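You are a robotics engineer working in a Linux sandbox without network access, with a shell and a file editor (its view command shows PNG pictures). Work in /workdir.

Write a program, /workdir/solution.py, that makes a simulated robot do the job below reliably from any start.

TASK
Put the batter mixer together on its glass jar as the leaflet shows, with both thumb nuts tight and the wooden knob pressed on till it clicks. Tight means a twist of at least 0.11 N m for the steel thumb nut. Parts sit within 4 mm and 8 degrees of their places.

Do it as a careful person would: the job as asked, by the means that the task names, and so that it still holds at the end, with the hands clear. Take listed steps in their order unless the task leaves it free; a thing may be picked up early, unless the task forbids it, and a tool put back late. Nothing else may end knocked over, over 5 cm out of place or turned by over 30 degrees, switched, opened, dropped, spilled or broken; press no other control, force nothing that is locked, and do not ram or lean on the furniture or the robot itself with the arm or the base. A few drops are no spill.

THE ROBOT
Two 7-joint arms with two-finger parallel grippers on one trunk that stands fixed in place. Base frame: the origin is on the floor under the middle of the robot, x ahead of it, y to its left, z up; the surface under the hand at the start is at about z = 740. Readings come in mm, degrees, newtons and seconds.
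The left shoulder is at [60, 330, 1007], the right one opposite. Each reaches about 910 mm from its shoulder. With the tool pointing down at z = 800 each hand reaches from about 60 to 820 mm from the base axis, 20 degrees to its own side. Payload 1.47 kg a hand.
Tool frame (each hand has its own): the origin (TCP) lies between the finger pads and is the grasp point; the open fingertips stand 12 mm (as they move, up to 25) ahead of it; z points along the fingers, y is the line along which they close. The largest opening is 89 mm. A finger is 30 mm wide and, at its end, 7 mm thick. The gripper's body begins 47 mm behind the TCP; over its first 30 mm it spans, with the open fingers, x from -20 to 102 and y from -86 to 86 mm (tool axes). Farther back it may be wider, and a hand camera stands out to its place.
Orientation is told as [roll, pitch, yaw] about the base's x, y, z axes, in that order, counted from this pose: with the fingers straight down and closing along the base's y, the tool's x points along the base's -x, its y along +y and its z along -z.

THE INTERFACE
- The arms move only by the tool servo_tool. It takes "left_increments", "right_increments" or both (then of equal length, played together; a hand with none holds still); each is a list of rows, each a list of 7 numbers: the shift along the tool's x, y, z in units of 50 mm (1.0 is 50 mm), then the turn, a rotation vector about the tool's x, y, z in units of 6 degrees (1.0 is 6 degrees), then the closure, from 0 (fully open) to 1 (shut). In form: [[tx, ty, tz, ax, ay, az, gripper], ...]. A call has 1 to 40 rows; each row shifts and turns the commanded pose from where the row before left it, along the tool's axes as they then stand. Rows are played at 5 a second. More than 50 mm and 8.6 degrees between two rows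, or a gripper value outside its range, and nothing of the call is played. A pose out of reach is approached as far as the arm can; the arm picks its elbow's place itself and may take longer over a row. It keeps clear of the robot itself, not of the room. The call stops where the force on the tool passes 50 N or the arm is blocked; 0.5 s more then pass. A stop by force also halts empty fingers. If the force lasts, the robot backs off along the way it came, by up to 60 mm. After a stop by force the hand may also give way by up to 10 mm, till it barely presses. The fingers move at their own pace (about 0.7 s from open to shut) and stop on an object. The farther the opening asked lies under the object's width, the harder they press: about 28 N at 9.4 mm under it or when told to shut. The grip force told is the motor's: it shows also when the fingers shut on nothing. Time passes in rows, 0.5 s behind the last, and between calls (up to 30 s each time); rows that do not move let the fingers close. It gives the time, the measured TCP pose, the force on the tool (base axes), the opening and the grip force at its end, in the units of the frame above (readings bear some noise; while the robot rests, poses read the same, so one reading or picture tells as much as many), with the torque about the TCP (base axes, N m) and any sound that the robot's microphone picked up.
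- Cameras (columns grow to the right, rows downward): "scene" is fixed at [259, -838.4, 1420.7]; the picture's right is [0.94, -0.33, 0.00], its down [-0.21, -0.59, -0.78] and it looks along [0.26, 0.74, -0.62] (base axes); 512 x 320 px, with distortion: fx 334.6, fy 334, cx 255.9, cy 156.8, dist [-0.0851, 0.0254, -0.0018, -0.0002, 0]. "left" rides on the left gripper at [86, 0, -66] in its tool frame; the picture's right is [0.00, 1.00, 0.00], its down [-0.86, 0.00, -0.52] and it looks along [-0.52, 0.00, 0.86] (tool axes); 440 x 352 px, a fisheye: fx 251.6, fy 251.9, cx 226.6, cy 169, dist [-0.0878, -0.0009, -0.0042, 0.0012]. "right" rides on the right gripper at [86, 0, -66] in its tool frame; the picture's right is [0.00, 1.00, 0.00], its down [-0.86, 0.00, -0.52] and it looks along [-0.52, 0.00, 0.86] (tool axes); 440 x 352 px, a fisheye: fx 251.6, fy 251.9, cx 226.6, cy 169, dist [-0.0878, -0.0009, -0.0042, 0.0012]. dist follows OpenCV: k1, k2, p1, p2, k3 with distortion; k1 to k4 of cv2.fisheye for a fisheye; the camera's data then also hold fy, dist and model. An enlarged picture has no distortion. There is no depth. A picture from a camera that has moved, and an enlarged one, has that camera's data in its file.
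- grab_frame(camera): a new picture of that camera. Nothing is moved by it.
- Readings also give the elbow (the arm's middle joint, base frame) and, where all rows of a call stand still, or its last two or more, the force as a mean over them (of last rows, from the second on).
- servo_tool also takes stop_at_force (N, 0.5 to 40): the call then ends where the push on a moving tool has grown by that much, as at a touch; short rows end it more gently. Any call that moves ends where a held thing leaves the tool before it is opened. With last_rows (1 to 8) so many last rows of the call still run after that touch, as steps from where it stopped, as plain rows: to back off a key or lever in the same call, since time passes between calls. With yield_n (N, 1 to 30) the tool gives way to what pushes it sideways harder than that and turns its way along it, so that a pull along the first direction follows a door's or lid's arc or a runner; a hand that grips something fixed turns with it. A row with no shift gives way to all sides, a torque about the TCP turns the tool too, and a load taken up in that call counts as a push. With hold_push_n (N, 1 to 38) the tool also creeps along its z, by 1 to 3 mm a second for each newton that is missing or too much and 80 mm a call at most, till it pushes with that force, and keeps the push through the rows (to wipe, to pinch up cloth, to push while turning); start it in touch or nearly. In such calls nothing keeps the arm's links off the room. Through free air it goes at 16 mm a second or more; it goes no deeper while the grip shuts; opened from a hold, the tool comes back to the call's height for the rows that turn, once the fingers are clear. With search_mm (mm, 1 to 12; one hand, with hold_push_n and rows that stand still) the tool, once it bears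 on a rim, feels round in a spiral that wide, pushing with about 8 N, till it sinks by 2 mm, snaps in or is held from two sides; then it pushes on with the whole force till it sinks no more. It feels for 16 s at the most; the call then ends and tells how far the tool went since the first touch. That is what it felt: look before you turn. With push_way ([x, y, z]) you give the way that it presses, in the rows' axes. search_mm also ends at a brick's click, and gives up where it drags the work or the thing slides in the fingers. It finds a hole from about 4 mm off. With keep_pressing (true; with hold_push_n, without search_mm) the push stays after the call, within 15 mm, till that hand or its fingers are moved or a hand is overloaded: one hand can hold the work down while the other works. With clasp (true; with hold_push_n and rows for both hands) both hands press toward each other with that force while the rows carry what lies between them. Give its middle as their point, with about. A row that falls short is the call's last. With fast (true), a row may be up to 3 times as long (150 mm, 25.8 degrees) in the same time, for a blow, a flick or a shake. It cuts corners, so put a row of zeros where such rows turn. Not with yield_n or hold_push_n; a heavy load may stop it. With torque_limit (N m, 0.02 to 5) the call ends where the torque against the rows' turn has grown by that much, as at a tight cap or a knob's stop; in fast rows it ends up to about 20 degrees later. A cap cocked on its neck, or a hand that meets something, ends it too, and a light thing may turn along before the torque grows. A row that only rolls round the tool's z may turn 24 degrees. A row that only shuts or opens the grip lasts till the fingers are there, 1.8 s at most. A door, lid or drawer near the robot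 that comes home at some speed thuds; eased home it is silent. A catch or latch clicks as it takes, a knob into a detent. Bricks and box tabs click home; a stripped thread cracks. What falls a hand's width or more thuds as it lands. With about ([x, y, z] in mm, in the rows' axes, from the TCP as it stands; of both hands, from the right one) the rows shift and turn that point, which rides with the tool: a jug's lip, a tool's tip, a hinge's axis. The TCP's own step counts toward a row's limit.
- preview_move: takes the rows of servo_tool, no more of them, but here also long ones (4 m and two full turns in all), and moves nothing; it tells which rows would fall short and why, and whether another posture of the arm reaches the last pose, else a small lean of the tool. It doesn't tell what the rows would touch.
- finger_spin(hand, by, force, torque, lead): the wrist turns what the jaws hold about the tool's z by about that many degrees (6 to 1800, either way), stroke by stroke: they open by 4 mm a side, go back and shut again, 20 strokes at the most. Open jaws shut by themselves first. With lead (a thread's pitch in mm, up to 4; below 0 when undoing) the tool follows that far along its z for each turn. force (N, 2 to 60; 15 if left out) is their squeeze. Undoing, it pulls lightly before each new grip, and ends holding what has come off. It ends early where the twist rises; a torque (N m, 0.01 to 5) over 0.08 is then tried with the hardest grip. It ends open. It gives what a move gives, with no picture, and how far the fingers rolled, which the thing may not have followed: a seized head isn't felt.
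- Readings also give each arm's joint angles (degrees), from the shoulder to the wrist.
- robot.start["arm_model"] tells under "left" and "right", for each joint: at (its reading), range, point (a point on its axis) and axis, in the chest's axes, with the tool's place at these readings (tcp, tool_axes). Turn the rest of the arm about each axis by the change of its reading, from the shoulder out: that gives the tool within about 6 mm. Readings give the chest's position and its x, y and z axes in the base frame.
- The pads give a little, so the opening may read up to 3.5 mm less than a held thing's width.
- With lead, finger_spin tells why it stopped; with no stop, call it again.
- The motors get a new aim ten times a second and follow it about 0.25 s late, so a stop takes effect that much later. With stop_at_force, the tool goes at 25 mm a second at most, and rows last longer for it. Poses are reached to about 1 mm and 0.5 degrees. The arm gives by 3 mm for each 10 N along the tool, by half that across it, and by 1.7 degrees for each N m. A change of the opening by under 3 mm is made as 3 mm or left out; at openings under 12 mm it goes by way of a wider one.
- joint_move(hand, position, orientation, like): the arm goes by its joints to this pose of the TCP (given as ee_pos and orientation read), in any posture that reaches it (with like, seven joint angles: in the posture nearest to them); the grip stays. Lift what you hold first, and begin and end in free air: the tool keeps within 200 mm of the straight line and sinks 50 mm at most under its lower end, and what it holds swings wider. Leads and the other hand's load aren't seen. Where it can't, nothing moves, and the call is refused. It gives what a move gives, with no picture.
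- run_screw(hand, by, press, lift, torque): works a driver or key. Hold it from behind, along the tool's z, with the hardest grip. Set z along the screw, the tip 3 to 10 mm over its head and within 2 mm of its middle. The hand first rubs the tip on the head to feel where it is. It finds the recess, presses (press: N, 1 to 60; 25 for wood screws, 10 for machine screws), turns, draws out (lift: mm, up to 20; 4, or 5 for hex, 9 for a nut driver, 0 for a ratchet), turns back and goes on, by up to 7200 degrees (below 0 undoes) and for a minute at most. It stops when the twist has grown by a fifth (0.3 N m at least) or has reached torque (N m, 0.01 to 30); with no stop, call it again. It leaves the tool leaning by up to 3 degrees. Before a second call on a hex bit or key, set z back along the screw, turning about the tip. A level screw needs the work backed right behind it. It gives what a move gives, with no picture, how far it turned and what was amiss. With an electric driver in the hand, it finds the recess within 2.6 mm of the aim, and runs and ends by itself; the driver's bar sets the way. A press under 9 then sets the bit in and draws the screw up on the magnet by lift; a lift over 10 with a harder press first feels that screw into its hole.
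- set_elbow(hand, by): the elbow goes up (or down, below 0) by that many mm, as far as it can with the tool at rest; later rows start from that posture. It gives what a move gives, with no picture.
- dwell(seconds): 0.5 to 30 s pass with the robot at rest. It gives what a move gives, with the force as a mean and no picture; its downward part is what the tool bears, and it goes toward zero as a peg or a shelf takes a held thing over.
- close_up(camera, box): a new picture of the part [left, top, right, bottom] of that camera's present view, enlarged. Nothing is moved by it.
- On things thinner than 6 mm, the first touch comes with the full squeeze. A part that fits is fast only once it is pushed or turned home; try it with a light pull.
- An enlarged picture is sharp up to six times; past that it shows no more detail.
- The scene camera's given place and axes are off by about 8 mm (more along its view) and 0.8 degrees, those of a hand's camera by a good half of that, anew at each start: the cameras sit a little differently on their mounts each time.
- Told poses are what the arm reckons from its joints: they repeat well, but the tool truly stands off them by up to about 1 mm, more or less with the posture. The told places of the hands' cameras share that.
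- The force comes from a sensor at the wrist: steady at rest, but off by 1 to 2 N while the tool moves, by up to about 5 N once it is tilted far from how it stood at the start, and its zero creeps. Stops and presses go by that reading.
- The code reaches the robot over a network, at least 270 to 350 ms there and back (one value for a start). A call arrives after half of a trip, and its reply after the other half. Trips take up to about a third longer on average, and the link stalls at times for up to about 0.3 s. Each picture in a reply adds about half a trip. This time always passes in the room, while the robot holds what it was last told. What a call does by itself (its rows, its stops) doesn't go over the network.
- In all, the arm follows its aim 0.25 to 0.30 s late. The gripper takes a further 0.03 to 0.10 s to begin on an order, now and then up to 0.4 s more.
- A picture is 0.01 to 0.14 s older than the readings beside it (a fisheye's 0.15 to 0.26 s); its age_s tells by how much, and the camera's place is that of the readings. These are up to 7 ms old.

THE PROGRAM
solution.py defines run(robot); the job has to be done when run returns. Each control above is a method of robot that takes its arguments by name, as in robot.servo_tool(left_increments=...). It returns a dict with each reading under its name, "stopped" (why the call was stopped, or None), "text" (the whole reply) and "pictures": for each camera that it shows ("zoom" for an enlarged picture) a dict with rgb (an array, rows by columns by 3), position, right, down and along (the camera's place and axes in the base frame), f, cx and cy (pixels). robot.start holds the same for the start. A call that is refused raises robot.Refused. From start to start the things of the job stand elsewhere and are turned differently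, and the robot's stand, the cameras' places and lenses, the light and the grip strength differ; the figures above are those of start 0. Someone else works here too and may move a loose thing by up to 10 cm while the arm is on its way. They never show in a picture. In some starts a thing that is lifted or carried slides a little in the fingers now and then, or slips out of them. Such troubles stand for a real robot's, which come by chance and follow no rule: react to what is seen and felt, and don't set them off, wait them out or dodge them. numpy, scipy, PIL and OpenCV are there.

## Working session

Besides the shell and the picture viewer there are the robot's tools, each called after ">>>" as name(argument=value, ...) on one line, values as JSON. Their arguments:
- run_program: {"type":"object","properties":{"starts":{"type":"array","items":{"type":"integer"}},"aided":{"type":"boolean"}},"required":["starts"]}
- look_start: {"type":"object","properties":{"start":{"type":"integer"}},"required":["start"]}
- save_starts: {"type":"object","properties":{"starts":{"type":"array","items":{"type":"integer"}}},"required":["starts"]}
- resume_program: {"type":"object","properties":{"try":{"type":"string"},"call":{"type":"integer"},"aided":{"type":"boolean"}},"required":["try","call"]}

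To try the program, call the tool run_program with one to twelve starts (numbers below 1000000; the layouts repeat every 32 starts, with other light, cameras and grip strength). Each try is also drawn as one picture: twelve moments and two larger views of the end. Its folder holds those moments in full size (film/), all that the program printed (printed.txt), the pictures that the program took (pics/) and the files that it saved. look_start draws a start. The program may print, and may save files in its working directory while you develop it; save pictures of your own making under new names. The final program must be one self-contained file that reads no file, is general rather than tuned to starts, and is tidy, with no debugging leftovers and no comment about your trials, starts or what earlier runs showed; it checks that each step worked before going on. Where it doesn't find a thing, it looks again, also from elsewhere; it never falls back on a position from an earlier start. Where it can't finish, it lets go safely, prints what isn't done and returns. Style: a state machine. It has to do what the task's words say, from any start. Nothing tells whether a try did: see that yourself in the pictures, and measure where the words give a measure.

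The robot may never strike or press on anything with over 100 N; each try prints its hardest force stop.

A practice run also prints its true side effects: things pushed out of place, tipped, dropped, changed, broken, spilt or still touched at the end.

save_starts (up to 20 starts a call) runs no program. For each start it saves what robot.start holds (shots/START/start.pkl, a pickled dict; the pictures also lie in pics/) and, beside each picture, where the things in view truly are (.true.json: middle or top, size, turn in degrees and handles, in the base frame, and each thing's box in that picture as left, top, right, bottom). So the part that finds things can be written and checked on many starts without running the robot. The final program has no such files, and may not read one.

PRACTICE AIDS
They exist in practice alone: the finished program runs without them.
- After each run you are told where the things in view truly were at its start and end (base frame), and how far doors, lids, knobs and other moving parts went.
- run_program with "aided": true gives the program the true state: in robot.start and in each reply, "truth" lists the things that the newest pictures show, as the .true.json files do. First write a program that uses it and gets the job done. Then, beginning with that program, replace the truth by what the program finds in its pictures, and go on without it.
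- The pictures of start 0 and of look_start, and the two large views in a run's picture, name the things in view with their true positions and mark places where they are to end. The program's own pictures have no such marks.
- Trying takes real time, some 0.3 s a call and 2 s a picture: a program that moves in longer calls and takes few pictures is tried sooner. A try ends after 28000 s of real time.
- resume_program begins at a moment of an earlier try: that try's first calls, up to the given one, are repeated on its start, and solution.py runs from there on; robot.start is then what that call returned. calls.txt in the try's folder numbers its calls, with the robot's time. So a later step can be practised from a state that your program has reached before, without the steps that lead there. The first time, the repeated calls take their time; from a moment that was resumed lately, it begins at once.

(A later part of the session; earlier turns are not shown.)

```bash
cd /workdir; cat src/30_vision.py src/35_survey.py
```

```text
# ---------------------------------------------------------------- vision

STRAY = 0.25


def camera_pose(picture):
    R = np.column_stack([picture["right"], picture["down"], picture["along"]])
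    return pose(picture["position"], frame(R[:, 2], R[:, 0]))


def lens_project(lens, q):
    """Pixels of points, given in the camera's frame, through a picture's lens."""
    x, y = q[..., 0] / q[..., 2], q[..., 1] / q[..., 2]
    if lens.get("model") == "fisheye":
        r = np.hypot(x, y) + 1e-9
        t = np.arctan(r)
        scale = t * (1 + sum(k * t ** (2 * i + 2) for i, k in enumerate(lens["dist"]))) / r
        x, y = x * scale, y * scale
    return np.stack([lens["cx"] + lens["f"] * x, lens["cy"] + lens.get("fy", lens["f"]) * y], axis=-1)


def sample(image, pixels):
    pixels = np.asarray(pixels, np.float32)
    return cv2.remap(image, pixels[..., 0], pixels[..., 1], cv2.INTER_LINEAR, borderMode=cv2.BORDER_REPLICATE)


def tones(rgb):
    """Brightness, red against green and yellow against blue, on a scale that shadows only shift."""
    log = np.log(cv2.GaussianBlur(rgb.astype(np.float32), (0, 0), 0.9) + 20)
    return log @ np.float32([[0.33, 0.9, 0.5], [0.33, -0.9, 0.5], [0.33, 0, -1]])


def slopes(tone):
    dx, dy = cv2.Sobel(tone, cv2.CV_32F, 1, 0, scale=0.125), cv2.Sobel(tone, cv2.CV_32F, 0, 1, scale=0.125)
    return dx, dy, float(np.median(np.sqrt((dx ** 2 + dy ** 2).sum(2))))


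def edge_maps(tone, spread):
    """For each of eight directions, from 0 to 1, whether an edge lies across it within `spread` pixels."""
    dx, dy, grain = slopes(tone)
    total = (dx ** 2 + dy ** 2).sum(2) + 1e-12
    disc = cv2.getStructuringElement(cv2.MORPH_ELLIPSE, (2 * spread + 1,) * 2)
    maps = []
    for a in np.arange(8, dtype=np.float32) * np.float32(np.pi / 8):
        across = ((dx * np.cos(a) + dy * np.sin(a)) ** 2).sum(2)
        strength = across / (across + min(0.008 + 2.5 * grain, 0.035) ** 2) * (across / total) ** 3
        maps.append(cv2.GaussianBlur(cv2.dilate(strength, disc), (0, 0), 0.4 + 0.5 * spread))
    return np.array(maps)


def stencil(pixels, normals, count):
    """(direction, row, column) of some edge points, picked so that no one direction outweighs the rest."""
    ways = np.round(np.arctan2(normals[:, 1], normals[:, 0]) / (np.pi / 8)).astype(int) % 8
    share = np.cumsum(np.bincount(ways, minlength=8)[ways] ** -0.5)
    picked = np.searchsorted(share, (np.arange(count) + 0.5) / count * share[-1])
    return np.column_stack([ways[picked], np.round(pixels[picked, ::-1]).astype(int)])


def slide(maps, points, height, width):
    """Mean of the maps under a stencil, for each shift of it over a window."""
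    total = np.zeros((height, width), np.uint16)
    for layer, row, column in points:
        total += maps[layer, row:row + height, column:column + width]
    return total / np.float32(255 * len(points))


class View:
    """An enlarged picture with the place of its camera, and the things that are in the way."""

    def __init__(self, picture, name, told, correction, screens=()):
        self.name, self.rgb = name, picture["rgb"]
        self.lens = {key: picture[key] for key in ("f", "cx", "cy")}
        self.told, self.screens = told, list(screens)
        self.camera = self.told @ correction
        self.tone = tones(self.rgb)
        self.dx, self.dy, self.grain = slopes(self.tone)

    @property
    def eye(self):
        return self.camera[:3, 3]

    def project(self, points):
        return lens_project(self.lens, apply(inv(self.camera), points))

    def ray(self, pixel):
        pixel = np.asarray(pixel, float)
        flat = (pixel - [self.lens["cx"], self.lens["cy"]]) / self.lens["f"]
        return unit(np.concatenate([flat, np.ones(flat.shape[:-1] + (1,))], axis=-1) @ self.camera[:3, :3].T)

    def on_level(self, pixel, z):
        ray = self.ray(pixel)
        return self.eye + ray * (z - self.eye[2]) / ray[..., 2:]

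    def scale(self, point):
        """Pixels per millimetre at a point."""
        return self.lens["f"] / apply(inv(self.camera), point)[2]

    def inside(self, pixels, margin=3):
        return ((pixels > margin) & (pixels < np.array(self.rgb.shape[1::-1]) - 1 - margin)).all(-1)

    def visible(self, shape, T):
        """Edge points of a shape at T that this view shows: places, pixels and normals in the picture."""
        eye = apply(inv(T), self.eye)
        edges = shape.edges[shape.outline(eye)]
        edges = edges[~shape.hides(eye, edges[:, 0])]
        points = apply(T, edges[:, 0])
        keep = self.inside(self.project(points))
        for screen, at in self.screens:
            keep &= ~screen.hides(apply(inv(at), self.eye), apply(inv(at), points))
        points, along = points[keep], edges[keep, 1] @ T[:3, :3].T
        pixels = self.project(points)
        tangents = unit(self.project(points + 0.1 * along) - pixels)
        return points, pixels, tangents[:, ::-1] * [1, -1]

    def edge_profile(self, pixels, normals, reach):
        """Strength of the picture's edges across each normal, at whole pixels from -reach to reach."""
        steps = np.arange(-reach, reach + 1)[None, :, None]
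        at = pixels[:, None] + steps * normals[:, None]
        side = normals[:, None, ::-1] * [1.2, -1.2]
        dx = (sample(self.dx, at - side) + sample(self.dx, at + side)) / 2
        dy = (sample(self.dy, at - side) + sample(self.dy, at + side)) / 2
        nx, ny = normals[:, 0, None, None], normals[:, 1, None, None]
        across, along = ((dx * nx + dy * ny) ** 2).sum(2), ((dy * nx - dx * ny) ** 2).sum(2)
        return np.sqrt(across) * (across / (across + along + 1e-12)) ** 2

    def match(self, pixels, normals, reach):
        """Offset along each normal to the likeliest edge within reach, and the trust in it."""
        steps = int(np.ceil(reach)) + 2
        profile = self.edge_profile(pixels, normals, steps)
        left, middle, right = profile[:, :-2], profile[:, 1:-1], profile[:, 2:]
        offsets = np.arange(1 - steps, steps) + 0.5 * (right - left) / np.maximum(2 * middle - left - right, 1e-9)
        trust = middle ** 2 / (middle ** 2 + (0.008 + 2.5 * self.grain) ** 2) * (middle > left) * (middle >= right)
        best = (trust * np.sqrt(middle) * np.exp(-(np.minimum(np.abs(offsets), 99) / reach) ** 2)).argmax(1)
        rows = np.arange(len(best))
        return np.clip(offsets[rows, best], -steps, steps), trust[rows, best]


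def twist(step, about):
    """Small motion from (shift, turn in radians) about a point."""
    R = cv2.Rodrigues(np.array(step[3:], float))[0]
    return pose(about + step[:3] - R @ about, R)


def edge_terms(view, shape, T, reach):
    """Misfit in mm of the visible edge points, their weights, the points and the misfit's direction."""
    points, pixels, normals = view.visible(shape, T)
    if len(points) < 4:
        return np.zeros(0), np.zeros(0), np.zeros((0, 3)), np.zeros((0, 3))
    scale, firm = view.scale(T[:3, 3]), 0.3 / max(0.15, reach / 2) ** 2
    reach = max(reach * scale, 1.6)
    offsets, trust = view.match(pixels, normals, reach)
    local = apply(inv(view.camera), points)
    slope = np.column_stack([normals, -(normals * local[:, :2]).sum(1) / local[:, 2]])
    slope = slope * (view.lens["f"] / local[:, 2:] / scale) @ view.camera[:3, :3].T
    return offsets / scale, firm * trust / (1 + (offsets / (0.5 * reach)) ** 2) ** 2, points, slope


def agreement(views, shape, T, strays=None):
    """Share of the visible edge points that lie on an edge of the pictures."""
    hits = []
    for i, view in enumerate(views):
        _, pixels, normals = view.visible(shape, T if strays is None else shifted(T, strays[i]))
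        if len(pixels):
            offsets, trust = view.match(pixels, normals, 2.5)
            hits.append(trust * np.exp(-(offsets / max(1.2, 0.25 * view.scale(T[:3, 3]))) ** 2))
    hits = np.concatenate(hits or [[]])
    return float(hits.sum() / (len(hits) + 10))


class Prior:
    """What is known of a pose T beforehand: six spreads, in mm and degrees, along and about the axes of `about`."""

    def __init__(self, T, spread, about=None):
        self.T, self.spread, self.about = T, np.array(spread, float), T if about is None else about

    def terms(self, T):
        """Firmness of the prior, and the motion about its point that would bring T onto it."""
        axes, point, move = np.kron(np.eye(2), self.about[:3, :3]), self.about[:3, 3], self.T @ inv(T)
        firm = axes @ np.diag(np.r_[self.spread[:3], np.radians(self.spread[3:])] ** -2.0) @ axes.T
        return firm, np.r_[apply(move, point) - point, np.radians(rotvec(move[:3, :3]))]


def refine(views, shape, T, reaches, prior=None):
    """(agreement, pose) at which a shape lies on the edges of the views; each camera's place may stray a little."""
    strays = np.zeros((len(views), 3))
    steady = (STRAY if len(views) > 1 else 0.01) ** -2
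    for reach in reaches:
        pivot = apply(T, shape.middle) if prior is None else prior.about[:3, 3]
        H = np.diag([0.3 / reach ** 2] * 3 + [60 / reach ** 2] * 3 + [steady] * strays.size)
        g = np.r_[np.zeros(6), -steady * strays.ravel()]
        for i, view in enumerate(views):
            misfit, weight, points, slope = edge_terms(view, shape, shifted(T, strays[i]), reach)
            J = np.zeros((len(misfit), len(g)))
            J[:, :6], J[:, 6 + 3 * i:9 + 3 * i] = np.hstack([slope, np.cross(points - pivot, slope)]), slope
            H, g = H + J.T @ (J * weight[:, None]), g + J.T @ (weight * misfit)
        if prior is not None:
            firm, off = prior.terms(T)
            H[:6, :6] += firm
            g[:6] += firm @ off
        step = np.linalg.solve(H, g)
        T, strays = twist(step[:6], pivot) @ T, strays + step[6:].reshape(-1, 3)
    return agreement(views, shape, T, strays), T


def sweep(views, shape, core, rotations, centre, span, keep, axes=np.eye(3)):
    """The best few of the poses with these rotations whose core lies within span of centre, along three axes."""
    pitch = max(0.7, float(np.prod(span) / 700) ** (1 / 3))
    grid = list(itertools.product(*[np.arange(-(s // pitch), s // pitch + 1) * pitch for s in span])) @ axes.T
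    sheets = []
    for view in views:
        zoom = min(1.0, 1.5 / pitch / view.scale(centre))
        tone = cv2.resize(view.tone, None, fx=zoom, fy=zoom, interpolation=cv2.INTER_AREA)
        moves = np.round((view.project(centre + grid) - view.project(centre)) * zoom).astype(int)
        pad = int(np.abs(moves).max()) + 1
        maps = np.pad(edge_maps(tone, 1), ((0, 0), (pad, pad + 1), (pad, pad + 1)), constant_values=0.1)
        sheets.append((view, zoom, pad, (maps * 255).astype(np.uint8), moves + pad))
    found = []
    for R in rotations:
        T, score = pose(centre - R @ core, R), np.zeros(len(grid))
        for view, zoom, pad, maps, moves in sheets:
            _, pixels, normals = view.visible(shape, T)
            if len(pixels) > 10:
                fit = slide(maps, stencil((pixels + 0.5) * zoom - 0.5, normals, 80), 2 * pad + 1, 2 * pad + 1)
                score += fit[moves[:, 1], moves[:, 0]]
        found.append((score.max(), shifted(T, grid[score.argmax()])))
    return [T for _, T in sorted(found, key=lambda f: -f[0])[:keep]]


def best_fit(views, shape, starts, reaches, prior=None):
    """(agreement, pose) of the best of the fits from several starts."""
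    return max((refine(views, shape, T, reaches, prior) for T in starts), key=first)


def best_spin(views, kind, T):
    """Fit from a pose that is right but for the turn about the part's axis."""
    turned = [T @ pose(R=turn(Z, spin)) for spin in kind.spins]
    turned.sort(key=lambda S: -agreement(views, kind.shape, S))
    return best_fit(views, kind.shape, turned[:4], (0.8, 0.6, 0.5, 0.4, 0.3))


def track(views, kind, prior, reach=2.0, turns=(np.eye(3),)):
    """(agreement, pose) of a part that is within `reach` of where it is expected, after one of some turns."""
    starts = [prior.T @ pose(R=R) for R in turns]
    return best_fit(views, kind.shape, starts, np.geomspace(reach, 0.35, 7), prior)


def seek(views, kind, prior, turns, span=(3, 3, 4)):
    """As track, for a part that may be farther off."""
    starts = sweep(views, kind.shape, kind.core, [prior.T[:3, :3] @ R for R in turns], apply(prior.T, kind.core), span, 4)
    return best_fit(views, kind.shape, [prior.T, *starts], np.geomspace(1.5, 0.35, 8), prior)


def recognise(views, kind, centre, span):
    """(agreement, pose) of a part that lies anyhow near a place."""
    rotations = [R @ turn(Z, phase) for R in kind.lies for phase in kind.phases]
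    starts = sweep(views, kind.shape, kind.core, rotations, centre, span, 8)
    fits = [refine(views, kind.shape, T, (3, 2, 2, 1.5, 1, 1, 0.7)) for T in starts]
    fits.sort(key=lambda fit: -fit[0])
    return max((best_spin(views, kind, T) for _, T in fits[:2]), key=first)


def identify(views, kind, centre, span=(14, 14, 16)):
    """As recognise, but one of the board's wooden stands does not pass for the knob."""
    score, T = recognise(views, kind, centre, span)
    if kind.name == "knob":
        score -= 2 * max(0, recognise(views, kit()["stand"], centre, span)[0] - score)
    return score, T


def track_held(view, kind, expected, pads):
    """(agreement, pose) of a part in the jaws, where it may have slid along the pads or swung about them."""
    score, T = track([view], kind, Prior(expected, (0.5, 0.15, 0.4, 0.15, 1, 1), pads))
    swings = [turn(pads[:3, 1], swing) @ expected[:3, :3] for swing in range(-40, 41, 4)]
    pivot = apply(inv(expected), pads[:3, 3])
    starts = [S for depth in (0, 6, 12)
              for S in sweep([view], kind.shape, pivot, swings, apply(pads, [0, 0, depth]), (12, 0, 5), 2, pads[:3, :3])]
    slid = max((track([view], kind, Prior(S, (3, 0.15, 3, 0.15, 4, 1), pads), 3) for S in [T, *starts]), key=first)
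    return slid if slid[0] > 1.2 * score else (score, T)


def bend(joints, turns):
    """How the hand moves when an arm's joints, given as points and axes, turn by small angles in radians."""
    points, axes = joints
    return twist(np.r_[turns @ np.cross(points, axes), turns @ axes], np.zeros(3))


def calibrate(kind, sightings):
    """Corrections for a camera's place on its mount and for the zeros of its arm's joints, and a thing's pose.

    sightings: for many views of that thing, the view, the arm's joints and the pose that the thing seems to have.
    Also gives how far the worst view then still strays.
    """
    T, correction, zeros, size = sightings[0][2], np.eye(4), np.zeros(7), 19 + 3 * len(sightings)
    firm = np.r_[[1e-3] * 3, [1] * 3, [4.0 ** -2] * 3, [0.008 ** -2] * 3, [0.0035 ** -2] * 7, [STRAY ** -2] * (size - 19)]
    strays = np.array([apply(T, kind.core) - apply(seen, kind.core) for _, _, seen in sightings])
    for reach in (2, 2, 1.5, 1, 0.7, 0.5, 0.5, 0.4):
        H = np.diag(firm)
        g = -firm * np.r_[np.zeros(6), correction[:3, 3], np.radians(rotvec(correction[:3, :3])), zeros, strays.ravel()]
        for i, (view, joints, _) in enumerate(sightings):
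            view.camera = shifted(bend(joints, zeros) @ view.told @ correction, strays[i])
            misfit, weight, points, slope = edge_terms(view, kind.shape, T, reach)
            R, J = view.camera[:3, :3], np.zeros((len(misfit), size))
            J[:, :6] = np.hstack([slope, np.cross(points - T[:3, 3], slope)])
            J[:, 6:12] = -np.hstack([slope @ R, np.cross(points - view.eye, slope) @ R])
            J[:, 12:19] = -np.column_stack([np.cross(points - point, slope) @ axis for point, axis in zip(*joints)])
            J[:, 19 + 3 * i:22 + 3 * i] = -slope
            H, g = H + J.T @ (J * weight[:, None]), g + J.T @ (weight * misfit)
        step = np.linalg.solve(H, g)
        T, correction = twist(step[:6], T[:3, 3]) @ T, correction @ twist(step[6:12], np.zeros(3))
        zeros, strays = zeros + step[12:19], strays + step[19:].reshape(-1, 3)
    return correction, zeros, T, float(np.abs(strays).max())

# ---------------------------------------------------------------- the table from above

MAP_CORNER, MAP_SIZE, MAP_PAD = np.array([110.0, -660.0]), (800, 1320), 80
TILE_HALF = 160


def ramp(value, low, high):
    return np.clip((value - low) / (high - low), 0, 1)


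def colour_evidence(colour, tone, wood):
    """From 0 to 1, how well each pixel has that colour, judged against the wood's."""
    red, yellow = tone[..., 1] - wood[1], tone[..., 2] - wood[2]
    not_green = ramp(red, -0.45, -0.3)
    if colour == "red":
        return ramp(red - 0.3 * np.maximum(yellow, 0), 0.12, 0.35)
    if colour == "green":
        return ramp(-red, 0.25, 0.45)
    if colour == "yellow":
        return ramp(yellow - 1.2 * red, 0.12, 0.4) * not_green
    if colour == "grey":
        return ramp(-yellow, 0.06, 0.22) * not_green * ramp(-red, -0.1, 0)
    return ramp(yellow, -0.25, -0.1) * ramp(-np.abs(red), -0.25, -0.15) * ramp(-yellow, -0.6, -0.4)


def map_xy():
    """The xy of the map's cells. It has a cell a millimetre, rows along x."""
    return np.moveaxis(np.mgrid[:MAP_SIZE[0], :MAP_SIZE[1]], 0, -1) + MAP_CORNER


def footprint(points, margin):
    """The map's cells that lie under some points, or within a margin of them."""
    hull = cv2.convexHull(np.round(points[:, :2] - MAP_CORNER).astype(np.int32)[:, ::-1].copy())
    cells = cv2.fillConvexPoly(np.zeros(MAP_SIZE, np.uint8), hull, 1)
    return cv2.polylines(cells, [hull], True, 1, 2 * margin) > 0


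@functools.cache
def top_stencils(kind):
    """For each way that a part may lie: its edge points from above, points inside it and points round it."""
    stencils = []
    for R in kind.lies:
        shape, T = kind.plain, pose(-R @ kind.core, R)
        eye = apply(inv(T), [0.01, 0.02, 400])
        edges = shape.edges[shape.outline(eye)]
        edges = edges[~shape.hides(eye, edges[:, 0])]
        points, along = apply(T, edges[:, 0]), edges[:, 1] @ R.T
        low = np.abs(points[:, 2]) < 24
        parts = [stencil(points[low][:, [1, 0]] + MAP_PAD, along[low][:, :2] * [1, -1], 60)]
        body = np.zeros((2 * MAP_PAD, 2 * MAP_PAD), np.uint8)
        for corners in np.round(apply(T, shape.triangles)[..., [1, 0]] + MAP_PAD).astype(np.int32):
            cv2.fillConvexPoly(body, corners, 1)
        depth, away = cv2.distanceTransform(body, cv2.DIST_L2, 3), cv2.distanceTransform(1 - body, cv2.DIST_L2, 3)
        for layer, cells, count in ((8, depth > 2, 20), (9, (away > 7) & (away < 9), 10)):
            cells = np.argwhere(cells)
            cells = cells[np.linspace(0, len(cells) - 1, count).astype(int)]
            parts.append(np.column_stack([np.full(count, layer), cells]))
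        stencils.append(parts)
    return stencils


class Survey:
    """Pictures of the table, each of the tile round an (x, y), and where in them things seem to lie."""

    def __init__(self, views, table):
        self.views, self.table = views, table
        self.level = table + 22
        self.wood = {name: np.median([np.median(view.tone[::8, ::8], axis=(0, 1))
                                      for view in views.values() if view.name == name], axis=0)
                     for name in {view.name for view in views.values()}}

    def flats(self, z):
        """For each tile: its view, its slice of the map, its tones at that height and which of them it shows."""
        for tile, view in self.views.items():
            low = np.maximum(np.array(tile) - TILE_HALF - MAP_CORNER, 0).astype(int)
            high = np.minimum(np.array(tile) + TILE_HALF - MAP_CORNER, MAP_SIZE).astype(int)
            part = np.s_[low[0]:high[0], low[1]:high[1]]
            xy = np.moveaxis(np.mgrid[part], 0, -1) + MAP_CORNER
            pixels = view.project(np.dstack([xy, np.full(xy.shape[:2], z)]))
            yield view, part, sample(view.tone, pixels), view.inside(pixels, 1)

    def colour_map(self, colour, z):
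        evidence = np.zeros(MAP_SIZE, np.float32)
        for view, part, tone, seen in self.flats(z):
            evidence[part] = np.maximum(evidence[part], colour_evidence(colour, tone, self.wood[view.name]) * seen)
        return evidence

    def edge_map(self, z, spread):
        edges = np.zeros((8, *MAP_SIZE), np.float32)
        for _, part, tone, seen in self.flats(z):
            edges[(slice(None), *part)] = np.maximum(edges[(slice(None), *part)], edge_maps(tone, spread) * seen)
        return edges

    def edges(self):
        return self.edge_map(self.level, 1)

    def spots(self, kind, allowed):
        """The places where a kind of part may lie, as (score, xy, rotation), the likeliest first."""
        colour = self.colour_map(kind.colour, self.level)
        maps = np.concatenate([self.edges, [cv2.dilate(colour, np.ones((3, 3))), 1 - colour * (kind.colour != "wood")]])
        maps = np.pad((maps * 255).astype(np.uint8), ((0, 0), (MAP_PAD, MAP_PAD), (MAP_PAD, MAP_PAD)))
        left, top, width, height = cv2.boundingRect(allowed.astype(np.uint8))
        best, which = np.zeros((height, width), np.float32), np.zeros((height, width), int)
        for i, parts in enumerate(top_stencils(kind)):
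            edge, inside, around = (slide(maps[:, top:, left:], points, height, width) for points in parts)
            score = edge * (0.3 + 0.7 * inside) * (0.6 + 0.4 * around)
            which[score > best] = i
            best = np.maximum(best, score)
        best *= allowed[top:top + height, left:left + width]
        while best.max() > 0:
            row, column = np.unravel_index(best.argmax(), best.shape)
            yield float(best[row, column]), MAP_CORNER + [top + row, left + column], kind.lies[which[row, column]]
            cv2.circle(best, (int(column), int(row)), int(max(20, 0.55 * kind.radius)), 0, -1)

    def examine(self, kind, spot):
        """A spot of a small part, judged again by fitting the part's shape to it."""
        score, xy, _ = spot
        view = self.views[min(self.views, key=lambda tile: np.abs(xy - tile).max())]
        fit, T = identify([view], kind, np.array([*xy, self.level]), (12, 12, 0))
        return 0.3 * score + 0.7 * fit, apply(T, kind.core)[:2], T[:3, :3]

    def board(self, jar):
        """Pose of the top of the board on which the jar stands."""
        top = self.table + BOARD_THICK
        shape, reach = Shape(8).hole(square(2, 0) * [*BOARD_HALF, 1]), 140
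        pad = int(norm(BOARD_HALF)) + reach
        maps = np.pad((self.edge_map(top, 3) * 255).astype(np.uint8), ((0, 0), (pad, pad), (pad, pad)))
        found = []
        for yaw in np.arange(-15, 15.1, 0.5):
            R = turn(Z, yaw)
            cells = (shape.edges[:, 0] @ R.T)[:, :2] + jar[:2] - MAP_CORNER + pad - reach
            points = stencil(cells[:, ::-1], (shape.edges[:, 1] @ R.T)[:, :2] * [1, -1], 250)
            score = cv2.GaussianBlur(slide(maps, points, 2 * reach, 2 * reach), (0, 0), 2)
            shift = np.array(np.unravel_index(score.argmax(), score.shape)) - reach
            found.append((score.max(), pose([*(jar[:2] + shift), top], R)))
        T = max(found, key=first)[1]
        return refine(list(self.views.values()), shape, T, (4, 3, 2, 1.5), Prior(T, [5, 5, 0.1, 0.01, 0.01, 1]))[1]

    def leaflet(self, board):
        """Pose of the leaflet behind the board, from the middle of its lower edge with x up the sheet, or None."""
        paper = (self.colour_map("grey", self.table) > 0.5).astype(np.uint8)
        paper = cv2.morphologyEx(paper, cv2.MORPH_OPEN, np.ones((13, 13)))
        local = (map_xy() - board[:2, 3]) @ board[:2, :2]
        paper[(local[..., 0] < BOARD_HALF[0] - 20) | (np.abs(local[..., 1]) > BOARD_HALF[1])] = 0
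        count, labels, stats, _ = cv2.connectedComponentsWithStats(paper)
        wide = [i for i in range(1, count) if stats[i, cv2.CC_STAT_WIDTH] > 150]
        if not wide:
            return None
        hull = cv2.convexHull(np.argwhere(np.isin(labels, wide)).astype(np.int32))
        hull = cv2.approxPolyDP(hull, 5, True)[:, 0] + MAP_CORNER
        sides = [(a, b) for a, b in zip(hull, np.roll(hull, -1, axis=0)) if abs(b[1] - a[1]) > 150]
        if not sides:
            return None
        a, b = sorted(min(sides, key=lambda side: side[0][0] + side[1][0]), key=lambda end: end[1])
        T = pose([*(a + b) / 2, self.table], turn(Z, bearing(b - a) - 90) @ turn(Y, LEAFLET_LEAN - 90))
        grid = np.array([[[up, along, 0] for up in range(5, 80, 5)] for along in range(-450, 451)])
        white = np.zeros(grid.shape[:2])
        for view in self.views.values():
            pixels = view.project(apply(T, grid))
            evidence = colour_evidence("grey", sample(view.tone, pixels), self.wood[view.name])
            white = np.maximum(white, evidence * view.inside(pixels))
        T = T @ pose([0, np.convolve(white.mean(1), np.ones(LEAFLET_WIDTH), "same").argmax() - 450, 0])
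        shape = Shape(6).hole((square(1, 0) + [0.5, 0, 0]) * [LEAFLET_HEIGHT, LEAFLET_WIDTH, 1])
        return refine(list(self.views.values()), shape, T, (10, 8, 6, 4, 3, 2), Prior(T, [3, 20, 6, 2, 0.3, 1]))[1]
```

```bash
cd /workdir; cat src/40_kin.py src/42_hand.py src/43_world.py src/60_grasp.py
```

```text
# ---------------------------------------------------------------- kinematics

def balls(start, end, radius, count):
    """A rod as so many rows of (x, y, z, radius)."""
    return np.column_stack([np.linspace(start, end, count), np.full(count, radius)])


def clearance(points, rods):
    """Least distance from some rods' balls to some points, or to other balls."""
    return float(((cdist(points[:, :3], rods[:, :3]) - rods[:, 3]).min(1) - points[:, 3:].sum(1)).min(initial=np.inf))


class Chain:
    """Forward and inverse kinematics of one arm, from the robot's own description."""

    def __init__(self, model, chest):
        self.at = np.array(model["at"])
        self.low, self.high = np.array(model["range"]).T
        self.points = apply(chest, model["point"])
        self.axes = unit(np.array(model["axis"]) @ chest[:3, :3].T)
        self.tool = chest @ pose(model["tcp"], frame(model["tool_axes"][2], model["tool_axes"][0]))
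        self.shoulder = self.points[1]
        self.span = norm(self.points[3] - self.shoulder) + norm(self.points[4] - self.points[3])
        self.wrist = apply(inv(self.tool), self.points[5])
        self.column = balls(self.shoulder - 270 * Z, self.shoulder, 110, 5)

    def forward(self, q):
        """Tool pose, and the joints' points and axes."""
        R, p = np.eye(3), np.zeros(3)
        points, axes = np.empty((7, 3)), np.empty((7, 3))
        for i, change in enumerate(np.radians(q - self.at)):
            points[i], axes[i] = R @ self.points[i] + p, R @ self.axes[i]
            R = R @ cv2.Rodrigues(self.axes[i] * change)[0]
            p = points[i] - R @ self.points[i]
        return pose(p, R) @ self.tool, points, axes

    def links(self, q):
        """The upper arm, and the forearm with the wrist, as balls with the room that the robot keeps round them."""
        elbow, wrist, _, flange = self.forward(q)[1][3:]
        return balls(self.shoulder, elbow, 110, 5), np.vstack([balls(elbow, wrist, 70, 8), balls(wrist, flange, 55, 3)])

    def strain(self, q):
        """How awkward a posture is, and the slope of that."""
        easy = np.array([20, 10, 0, 95, 0, 75, 0])
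        weight = np.array([0.3, 0.3, 0.8, 0.3, 0.3, 0.3, 0.1]) / 90 ** 2
        over = np.maximum(q - self.high + 35, 0) - np.maximum(self.low + 35 - q, 0)
        cost = weight @ (q - easy) ** 2 + over @ over / 25 ** 2
        return cost, 2 * weight * (q - easy) + 2 * over / 25 ** 2

    def slack(self, T):
        """How much farther the arm could stretch at a pose of the tool."""
        x, y, z = apply(inv(T), self.shoulder)
        return self.span - np.hypot(np.hypot(x, y) - norm(self.wrist[:2]), z - self.wrist[2])

    def descend(self, T, q, relax=True):
        """Posture for T found from q, or None. With relax the elbow is eased on the way."""
        q = np.array(q, float)
        for step in range(60):
            now, points, axes = self.forward(q)
            error = np.r_[(T[:3, 3] - now[:3, 3]) / 300,
                          cv2.Rodrigues(T[:3, :3] @ now[:3, :3].T)[0].ravel()]
            J = np.vstack([np.cross(axes, now[:3, 3] - points).T / 300, axes.T])
            back = J.T @ np.linalg.inv(J @ J.T + (1e-4 + 0.02 * min(error @ error, 1)) * np.eye(6))
            dq = np.degrees(back @ error)
            if relax and step < 40:
                dq -= np.clip((np.eye(7) - back @ J) @ self.strain(q)[1] * 1500, -6, 6)
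            if norm(error) < 1e-3 and np.abs(dq).max() < 0.3:
                return q
            q = np.clip(q + dq * min(1, 25 / np.abs(dq).max()), self.low + 4, self.high - 4)
        return None

    def postures(self, T):
        """Postures that reach T with the elbow up."""
        wrist = T[:3, 3] - 200 * T[:3, 2] - self.shoulder
        swing = bearing(wrist) * self.axes[0, 2]
        found = []
        for roll, bend in ((0, 75), (70, 75), (-70, 75), (0, -40)):
            q = np.array([swing, 15, 0, 95, roll, bend, 0], float)
            now = self.forward(q)
            spin = bearing(now[0][:3, :3].T @ T[:3, 0]) * np.sign(now[2][6] @ now[0][:3, 2])
            for q[6] in {np.clip(spin, -160, 160), np.clip(spin - 360 * np.sign(spin), -160, 160)}:
                if abs(wrap(q[6] - spin)) < 60:
                    end = self.descend(T, q)
                    if end is not None and all(np.abs(end - f).max() > 15 for f in found):
                        found.append(end)
        return [q for q in found if self.forward(q)[1][3, 2] > self.shoulder[2] + 20]


# ---------------------------------------------------------------- the hand's own shape

FULL_GAP, PAD_HALF = 88.8, 15


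def tip_length(gap):
    """How far the fingertips stand ahead of the TCP."""
    return float(np.interp(gap, [0, 8, 22, 36, 53, 71, 89], [24.2, 25, 25, 24.4, 22.4, 18.3, 12.3]))


class Hand:
    """One half of the hand as boxes in the tool frame, with the jaws at some gap."""

    def __init__(self, gap):
        h, t = gap / 2, tip_length(gap - 12)
        boxes = np.array([
            (-15, 15, h, h + 7, t - 7, t), (-15, 15, h, h + 14, t - 40, t - 7), (-15, 15, h, h + 22, t - 55, t - 38),
            (-16, 16, -1, min(h + 52, 88), -80, t - 52), (-24, 24, -1, 55, -77, -45), (-41, 41, -1, 55, -160, -74),
            (-59, -28, -1, 21, -120, -64), (66, 116, -1, 21, -104, -51), (30, 85, -1, 15, -125, -76),
            (-50, 50, -1, 50, -270, -160)], float)
        self.low, self.high = boxes[:, ::2], boxes[:, 1::2]
        grid = np.array(list(itertools.product(np.linspace(0, 1, 5), (0, 1), (0, 0.5, 1))))
        half = (self.low[:, None] + grid * (self.high - self.low)[:, None]).reshape(-1, 3)
        self.points = np.vstack([half, half * [1, -1, 1]])

    def distance(self, points):
        """Distance from the hand of each of some points in the tool frame."""
        folded = np.column_stack([points[:, 0], np.abs(points[:, 1]), points[:, 2]])[:, None]
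        outside = np.maximum(np.maximum(self.low - folded, folded - self.high), 0)
        return np.sqrt((outside ** 2).sum(2).min(1))


@functools.cache
def whole_hand(gap):
    return Hand(gap)


def hand(gap):
    return whole_hand(round(gap))


@functools.cache
def finger_shape():
    return Shape(50).solid([square(1, z) * [2 * PAD_HALF + 2, 18, 1] + [0, 9, 0] for z in (-70, 0.7)])


def finger_screens(tool, gap):
    return [(finger_shape(), tool @ pose(R=turn(Z, side)) @ pose([0, gap / 2 + 0.6, tip_length(gap)]))
            for side in (0, 180)]


# ---------------------------------------------------------------- what stands where

TABLE_HEIGHT, SURVEY_DOUBT = 740.0, 6.0
TRUNK = balls([-150, 0, 700], [-150, 0, 1500], 120, 10)


class Trouble(Exception):
    """A step did not work out as planned."""


class Lost(Trouble):
    """Something is not where it was thought to be."""


class Blocked(Trouble):
    """A hand finds no way to a pose."""


class Thing:
    """A part at a pose, which may be off by `doubt` mm."""

    def __init__(self, kind, T, doubt=0.0):
        self.kind, self.T, self.doubt = kind, T, doubt

    @property
    def core(self):
        return apply(self.T, self.kind.core)

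    @property
    def cloud(self):
        return apply(self.T, self.kind.cloud)


class World:
    def __init__(self):
        self.table, self.board, self.sheet = TABLE_HEIGHT, None, np.zeros((0, 3))
        self.loose, self.built, self.arms = [], {}, []

    def inside_board(self, points):
        """How far inside the board's outline some points lie."""
        local = (points[..., :2] - self.board[:2, 3]) @ self.board[:2, :2]
        return (BOARD_HALF - np.abs(local)).min(-1)

    def support(self, points, margin=0.0):
        """Height of the board or the table under some points."""
        if self.board is None:
            return self.table + BOARD_THICK
        return self.table + BOARD_THICK * (self.inside_board(points) > -margin)

    def headroom(self, points):
        """Height of some points over the board or the table."""
        return points[..., 2] - self.support(points, 3.0)

    def resting(self, kind, xy, R):
        """Pose of a part that rests with its core over xy."""
        T = pose([*xy, 0] - R @ kind.core, R)
        return shifted(T, Z * (self.support(np.array(xy)) - apply(T, kind.cloud)[:, 2].min()))

    def set_leaflet(self, T):
        if T is not None:
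            ups, alongs = np.linspace(0, LEAFLET_HEIGHT, 34), np.linspace(-0.5, 0.5, 48) * LEAFLET_WIDTH
            self.sheet = apply(T, [[up, along, 0] for up in ups for along in alongs])

    def things(self):
        return self.loose + list(self.built.values())

    def top(self):
        """Height of the tallest thing, the leaflet aside."""
        return max([thing.cloud[:, 2].max() for thing in self.things()], default=self.table + 200)

    def free_spots(self, radius, count):
        """Places on the board with room for a part, well within reach of both arms."""
        grid = np.array(list(itertools.product(*[np.arange(-half, half, 10.0) for half in BOARD_HALF], [0])))
        spots = apply(self.board, grid)[:, :2]
        taken = np.vstack([self.sheet] + [thing.cloud for thing in self.things()])
        room = np.minimum(cKDTree(taken[:, :2]).query(spots)[0], self.inside_board(spots) + 20) - radius
        reach = np.array([np.linalg.norm(spots - arm.chain.shoulder[:2], axis=1) for arm in self.arms])
        cost = np.maximum(65 - room, 0) / 10 + np.maximum(reach.max(0) - 560, 0) / 25 + 99 * (room < 18)
        found = []
        for _ in range(count):
            found.append((cost.min(), spots[cost.argmin()]))
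            cost[np.linalg.norm(spots - found[-1][1], axis=1) < 70] = 999
        return found


class Obstacles:
    """What one arm has to keep clear of just now; with no arm named, what stays when the other one is away."""

    def __init__(self, world, arm, without=None):
        self.world = world
        groups = [(world.sheet, 8.0)] + [(thing.cloud, thing.doubt) for thing in world.things() if thing is not without]
        self.robot = np.vstack([TRUNK] + [other.chain.column for other in world.arms])
        for other in world.arms:
            if arm is not None and other is not arm:
                groups += [(apply(other.tool, hand(other.gap).points), 5.0), (other.load(other.tool), 1.0)]
                self.robot = np.vstack([self.robot, *other.chain.links(other.joints)])
        self.points = np.vstack([points for points, _ in groups])
        self.doubt = np.concatenate([np.full(len(points), doubt) for points, doubt in groups])
        self.tree = cKDTree(self.points)

    def from_hand(self, T, gap):
        """Least distance between the hand and the things; up to 30 mm."""
        local = apply(inv(T), self.points)
        near = (np.abs(local - [29, 0, -122]) < [120, 120, 180]).all(1)
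        return float((hand(gap).distance(local[near]) - self.doubt[near]).min(initial=30))

    def under_hand(self, T, gap):
        return float(self.world.headroom(apply(T, hand(gap).points)).min())

    def from_points(self, points):
        """Least distance between some points and the things; up to 100 mm."""
        distance, index = self.tree.query(points, distance_upper_bound=100)
        near = np.isfinite(distance)
        return float((distance[near] - self.doubt[index[near]]).min(initial=100))


# ---------------------------------------------------------------- grasps

SPARE, TIGHT_SPARE, RELEASE_SPARE, APPROACH = 5.5, 2.5, 3.5, 45


class Grasp:
    """The tool's pose T on a part that is `width` wide there. With `fits` the fingers end over its seat."""

    def __init__(self, T, width, cost, fits):
        self.T, self.width, self.cost, self.fits = T, width, cost, fits


class Hold:
    """A place where the jaws can take a part across its axis, between two heights.

    widths: the part's width for each bearing of the tool. floor: how low the fingers may reach.
    weakness: what it counts against the hold that it is not a firm one.
    """

    def __init__(self, widths, low, high, floor, pitches, at=(0, 0), offsets=(-12, -6, 0, 6, 12), weakness=0):
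        middle, line = np.array([*at, (low + high) / 2]), np.linspace(-0.5, 0.5, 21) * (high - low)
        self.grasps, groups = [], []
        for group, (pitch, offset, side) in enumerate(itertools.product(pitches, offsets, widths)):
            R = downward(side, pitch)
            for bite in np.arange(-3, 19, 1.0):
                covered = (np.abs(line * R[2, 0] - offset) < PAD_HALF - 2) & (bite - line * R[2, 2] > 0.7)
                overlap = covered.mean() * (high - low)
                if overlap > 4:
                    tip = middle + R @ [offset, 0, bite]
                    cost = 5 * max(0, 1 - overlap / min(high - low, 16)) + 0.12 * (18 - bite) + 0.06 * abs(offset)
                    self.grasps.append(Grasp(pose(tip - R[:, 2] * tip_length(widths[side]), R), widths[side],
                                             cost + weakness, tip[2] - PAD_HALF * abs(R[2, 0]) >= floor))
                    groups.append(group)
        self.groups = np.array(groups)
        self.costs = np.array([grasp.cost for grasp in self.grasps])
        self.fits = np.array([grasp.fits for grasp in self.grasps])
        self.poses = np.array([grasp.T for grasp in self.grasps])
        self.corners = np.array([apply(grasp.T, [[x, y * (grasp.width / 2 + out), tip_length(grasp.width)]
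                                                 for x in (-PAD_HALF, PAD_HALF) for y in (-1, 1) for out in (0, SPARE + 7)])
                                 for grasp in self.grasps])

    def usable(self, T, world, fitting):
        """The deepest grasp of each group that comes from above and keeps the fingertips off the table."""
        up = T[2, :3] @ self.poses[:, :3, :3]
        good = (up[:, 2] < -0.52) & (np.abs(up[:, 1]) < 0.42) & (self.fits | (not fitting))
        good &= world.headroom(apply(T, self.corners)).min(1) > 1.6
        order = np.flatnonzero(good)[np.argsort(self.costs[good])]
        return [self.grasps[i] for i in order[np.unique(self.groups[order], return_index=True)[1]]]


STEEP, LEVEL, ANY_WAY = range(-30, 31, 15), (*range(-120, -59, 15), *range(60, 121, 15)), range(-135, 136, 15)


def around(width, count, phase=0.0):
    return {phase + 360 * i / count: width for i in range(count)}


@functools.cache
def shaft_hold():
    """The square end of its shaft, by which a beater is stood in its socket."""
    return Hold(around(6, 4), 108, 122, 106.5, STEEP, offsets=(-6, 0, 6))


@functools.cache
def holds(name):
    """The holds by which a kind of part is picked up."""
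    if name == "beater":
        cage = {side: 31.3 if side % 90 else 43.2 for side in range(0, 360, 45)}
        return [Hold(cage, 32, 58, 0, LEVEL), Hold(around(5.8, 12), 2, 18, 0, LEVEL, offsets=(-11, -8, 8, 11), weakness=5)]
    return [Hold(*{
        "plate": (around(10, 24), 8, 26, 8, STEEP, AXLE),
        "brass gear": (around(24.8, BRASS_TEETH, BRASS_PHASE + 90 + 180 / BRASS_TEETH), 0, GEAR_THICK, 1.8, ANY_WAY),
        "red gear": (around(18, 24), 14, 36, 18, range(-90, 91, 15)),
        "bridge": (around(28, 2), 0, BRIDGE_THICK, 1.5, STEEP),
        "thumb nut": (around(NUT_WIDTH, 12, 15), NUT_COLLAR, NUT_THICK, 2, ANY_WAY),
        "crank": (around(22, 2), 0, CRANK_THICK, 1.8, range(-45, 46, 15), (-8, 0)),
        "knob": (around(25, 24), 21, 31, 4, ANY_WAY),
    }[name])]


def tilt_cost(T):
    return (angle(T[:3, 2], -Z) / 28) ** 2


def cramp_cost(room):
    return 0.5 * max(0, 7 - room) + 2 * max(0, 2 - room)


def passes(grip, width, grasp):
    """(cost, grasp) for each quarter turn of a grasp on a beater's shaft that keeps clear of the hand that holds it."""
    turned = [pose(R=turn(Z, quarter)) @ grasp.T for quarter in QUARTERS]
    rooms = [hand(width + 20).distance(apply(grip @ T, hand(24).points)).min() for T in turned]
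    return [(max(0, 30 - room) / 6, Grasp(T, grasp.width, 0, True)) for room, T in zip(rooms, turned) if room > 6]


def plan_pick(world, arms, thing, onward, fitting):
    """The best (cost, arm, grasp, gap) for picking a part up, or None. onward(arm, grasp) is the cost of what follows."""
    obstacles, options, found = Obstacles(world, None, thing), [], []
    for grasp in (grasp for hold in holds(thing.kind.name) for grasp in hold.usable(thing.T, world, fitting)):
        T = thing.T @ grasp.T
        if max(arm.chain.slack(T) for arm in arms) < LEAST_SLACK:
            continue
        for spare, cost in ((SPARE, 0), (TIGHT_SPARE, 2)):
            gap = grasp.width + 2 * spare
            room = min(obstacles.from_hand(T @ pose([0, 0, -back]), gap) for back in (0, APPROACH / 2, APPROACH))
            free = obstacles.under_hand(T, gap) > 1.2 and hand(gap).distance(apply(inv(grasp.T), thing.kind.cloud)).min() > 1.5
            if room > 0.3 and free:
                options.append((cost + grasp.cost + tilt_cost(T) + 8 * T[2, 1] ** 2 + cramp_cost(room), grasp, gap))
            if room > 3:
                break
    for cost, grasp, gap in sorted(options, key=first):
        if len(found) >= 16 or found and cost > min(plan[0] for plan in found):
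            break
        T = thing.T @ grasp.T
        for arm in arms:
            if arm.chain.slack(T) >= LEAST_SLACK:
                total = cost + onward(arm, grasp) + 0.5 * arm.dice.random()
                total += arm.effort(obstacles, T) if total < np.inf else 0
                if total < np.inf and arm.posture(T @ pose([0, 0, -APPROACH])) is not None:
                    found.append((total, arm, grasp, gap))
    return min(found, key=first, default=None)


def best_landing(arm, obstacles, options, width, rise):
    """The best (cost, pose) among some for the tool to set a part down at; (inf, None) if none will do."""
    gap, best, tried = max(width + 2 * RELEASE_SPARE, 15), (np.inf, None), 0
    options = [(cost + tilt_cost(T), T) for cost, T in options if T[2, 2] < -0.52 and arm.chain.slack(T) >= LEAST_SLACK]
    for cost, T in sorted(options, key=first):
        if cost > best[0] or tried >= 12:
            break
        room = min(obstacles.from_hand(S, gap) for S in (T, shifted(T, Z * rise / 2), T @ pose([0, 0, -20])))
        if room > 0.7 and arm.posture(shifted(T, Z * rise)) is not None:
            tried += 1
            best = min(best, (cost + cramp_cost(room) + arm.effort(obstacles, T), T), key=first)
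    return best


def rest_options(world, spots, kind, grip, width):
    """(cost, pose) of the tool for laying a part down so that it is easier to take again."""
    upright = 180 - np.degrees(np.arctan2(grip[0, 2], grip[2, 2]))
    tilts = {"beater": {98: 0, 70: 6, 50: 12}, "knob": {0: 0, 80: 3}}.get(kind.name, {0: 0, 30: 3, 90: 12})
    options = []
    for (cost, spot), side, tilt, sign in itertools.product(spots, range(0, 360, 30), tilts, (-1, 1)):
        lean = wrap(upright + sign * tilt)
        if abs(lean) < 58 and (tilt or sign > 0):
            rest = world.resting(kind, spot, downward(side, lean) @ grip[:3, :3])
            T = rest @ inv(grip)
            drop = max(0, 1.5 - world.headroom(apply(T, hand(width + 2 * RELEASE_SPARE).points)).min())
            facing = angle(rest[:3, 2] * [1, 1, 0], -X) / 30 * (tilt >= 80 and kind.name != "beater")
            if drop < 10:
                options.append((cost + tilts[tilt] + 0.5 * drop + facing, shifted(T, Z * drop)))
    return options
```

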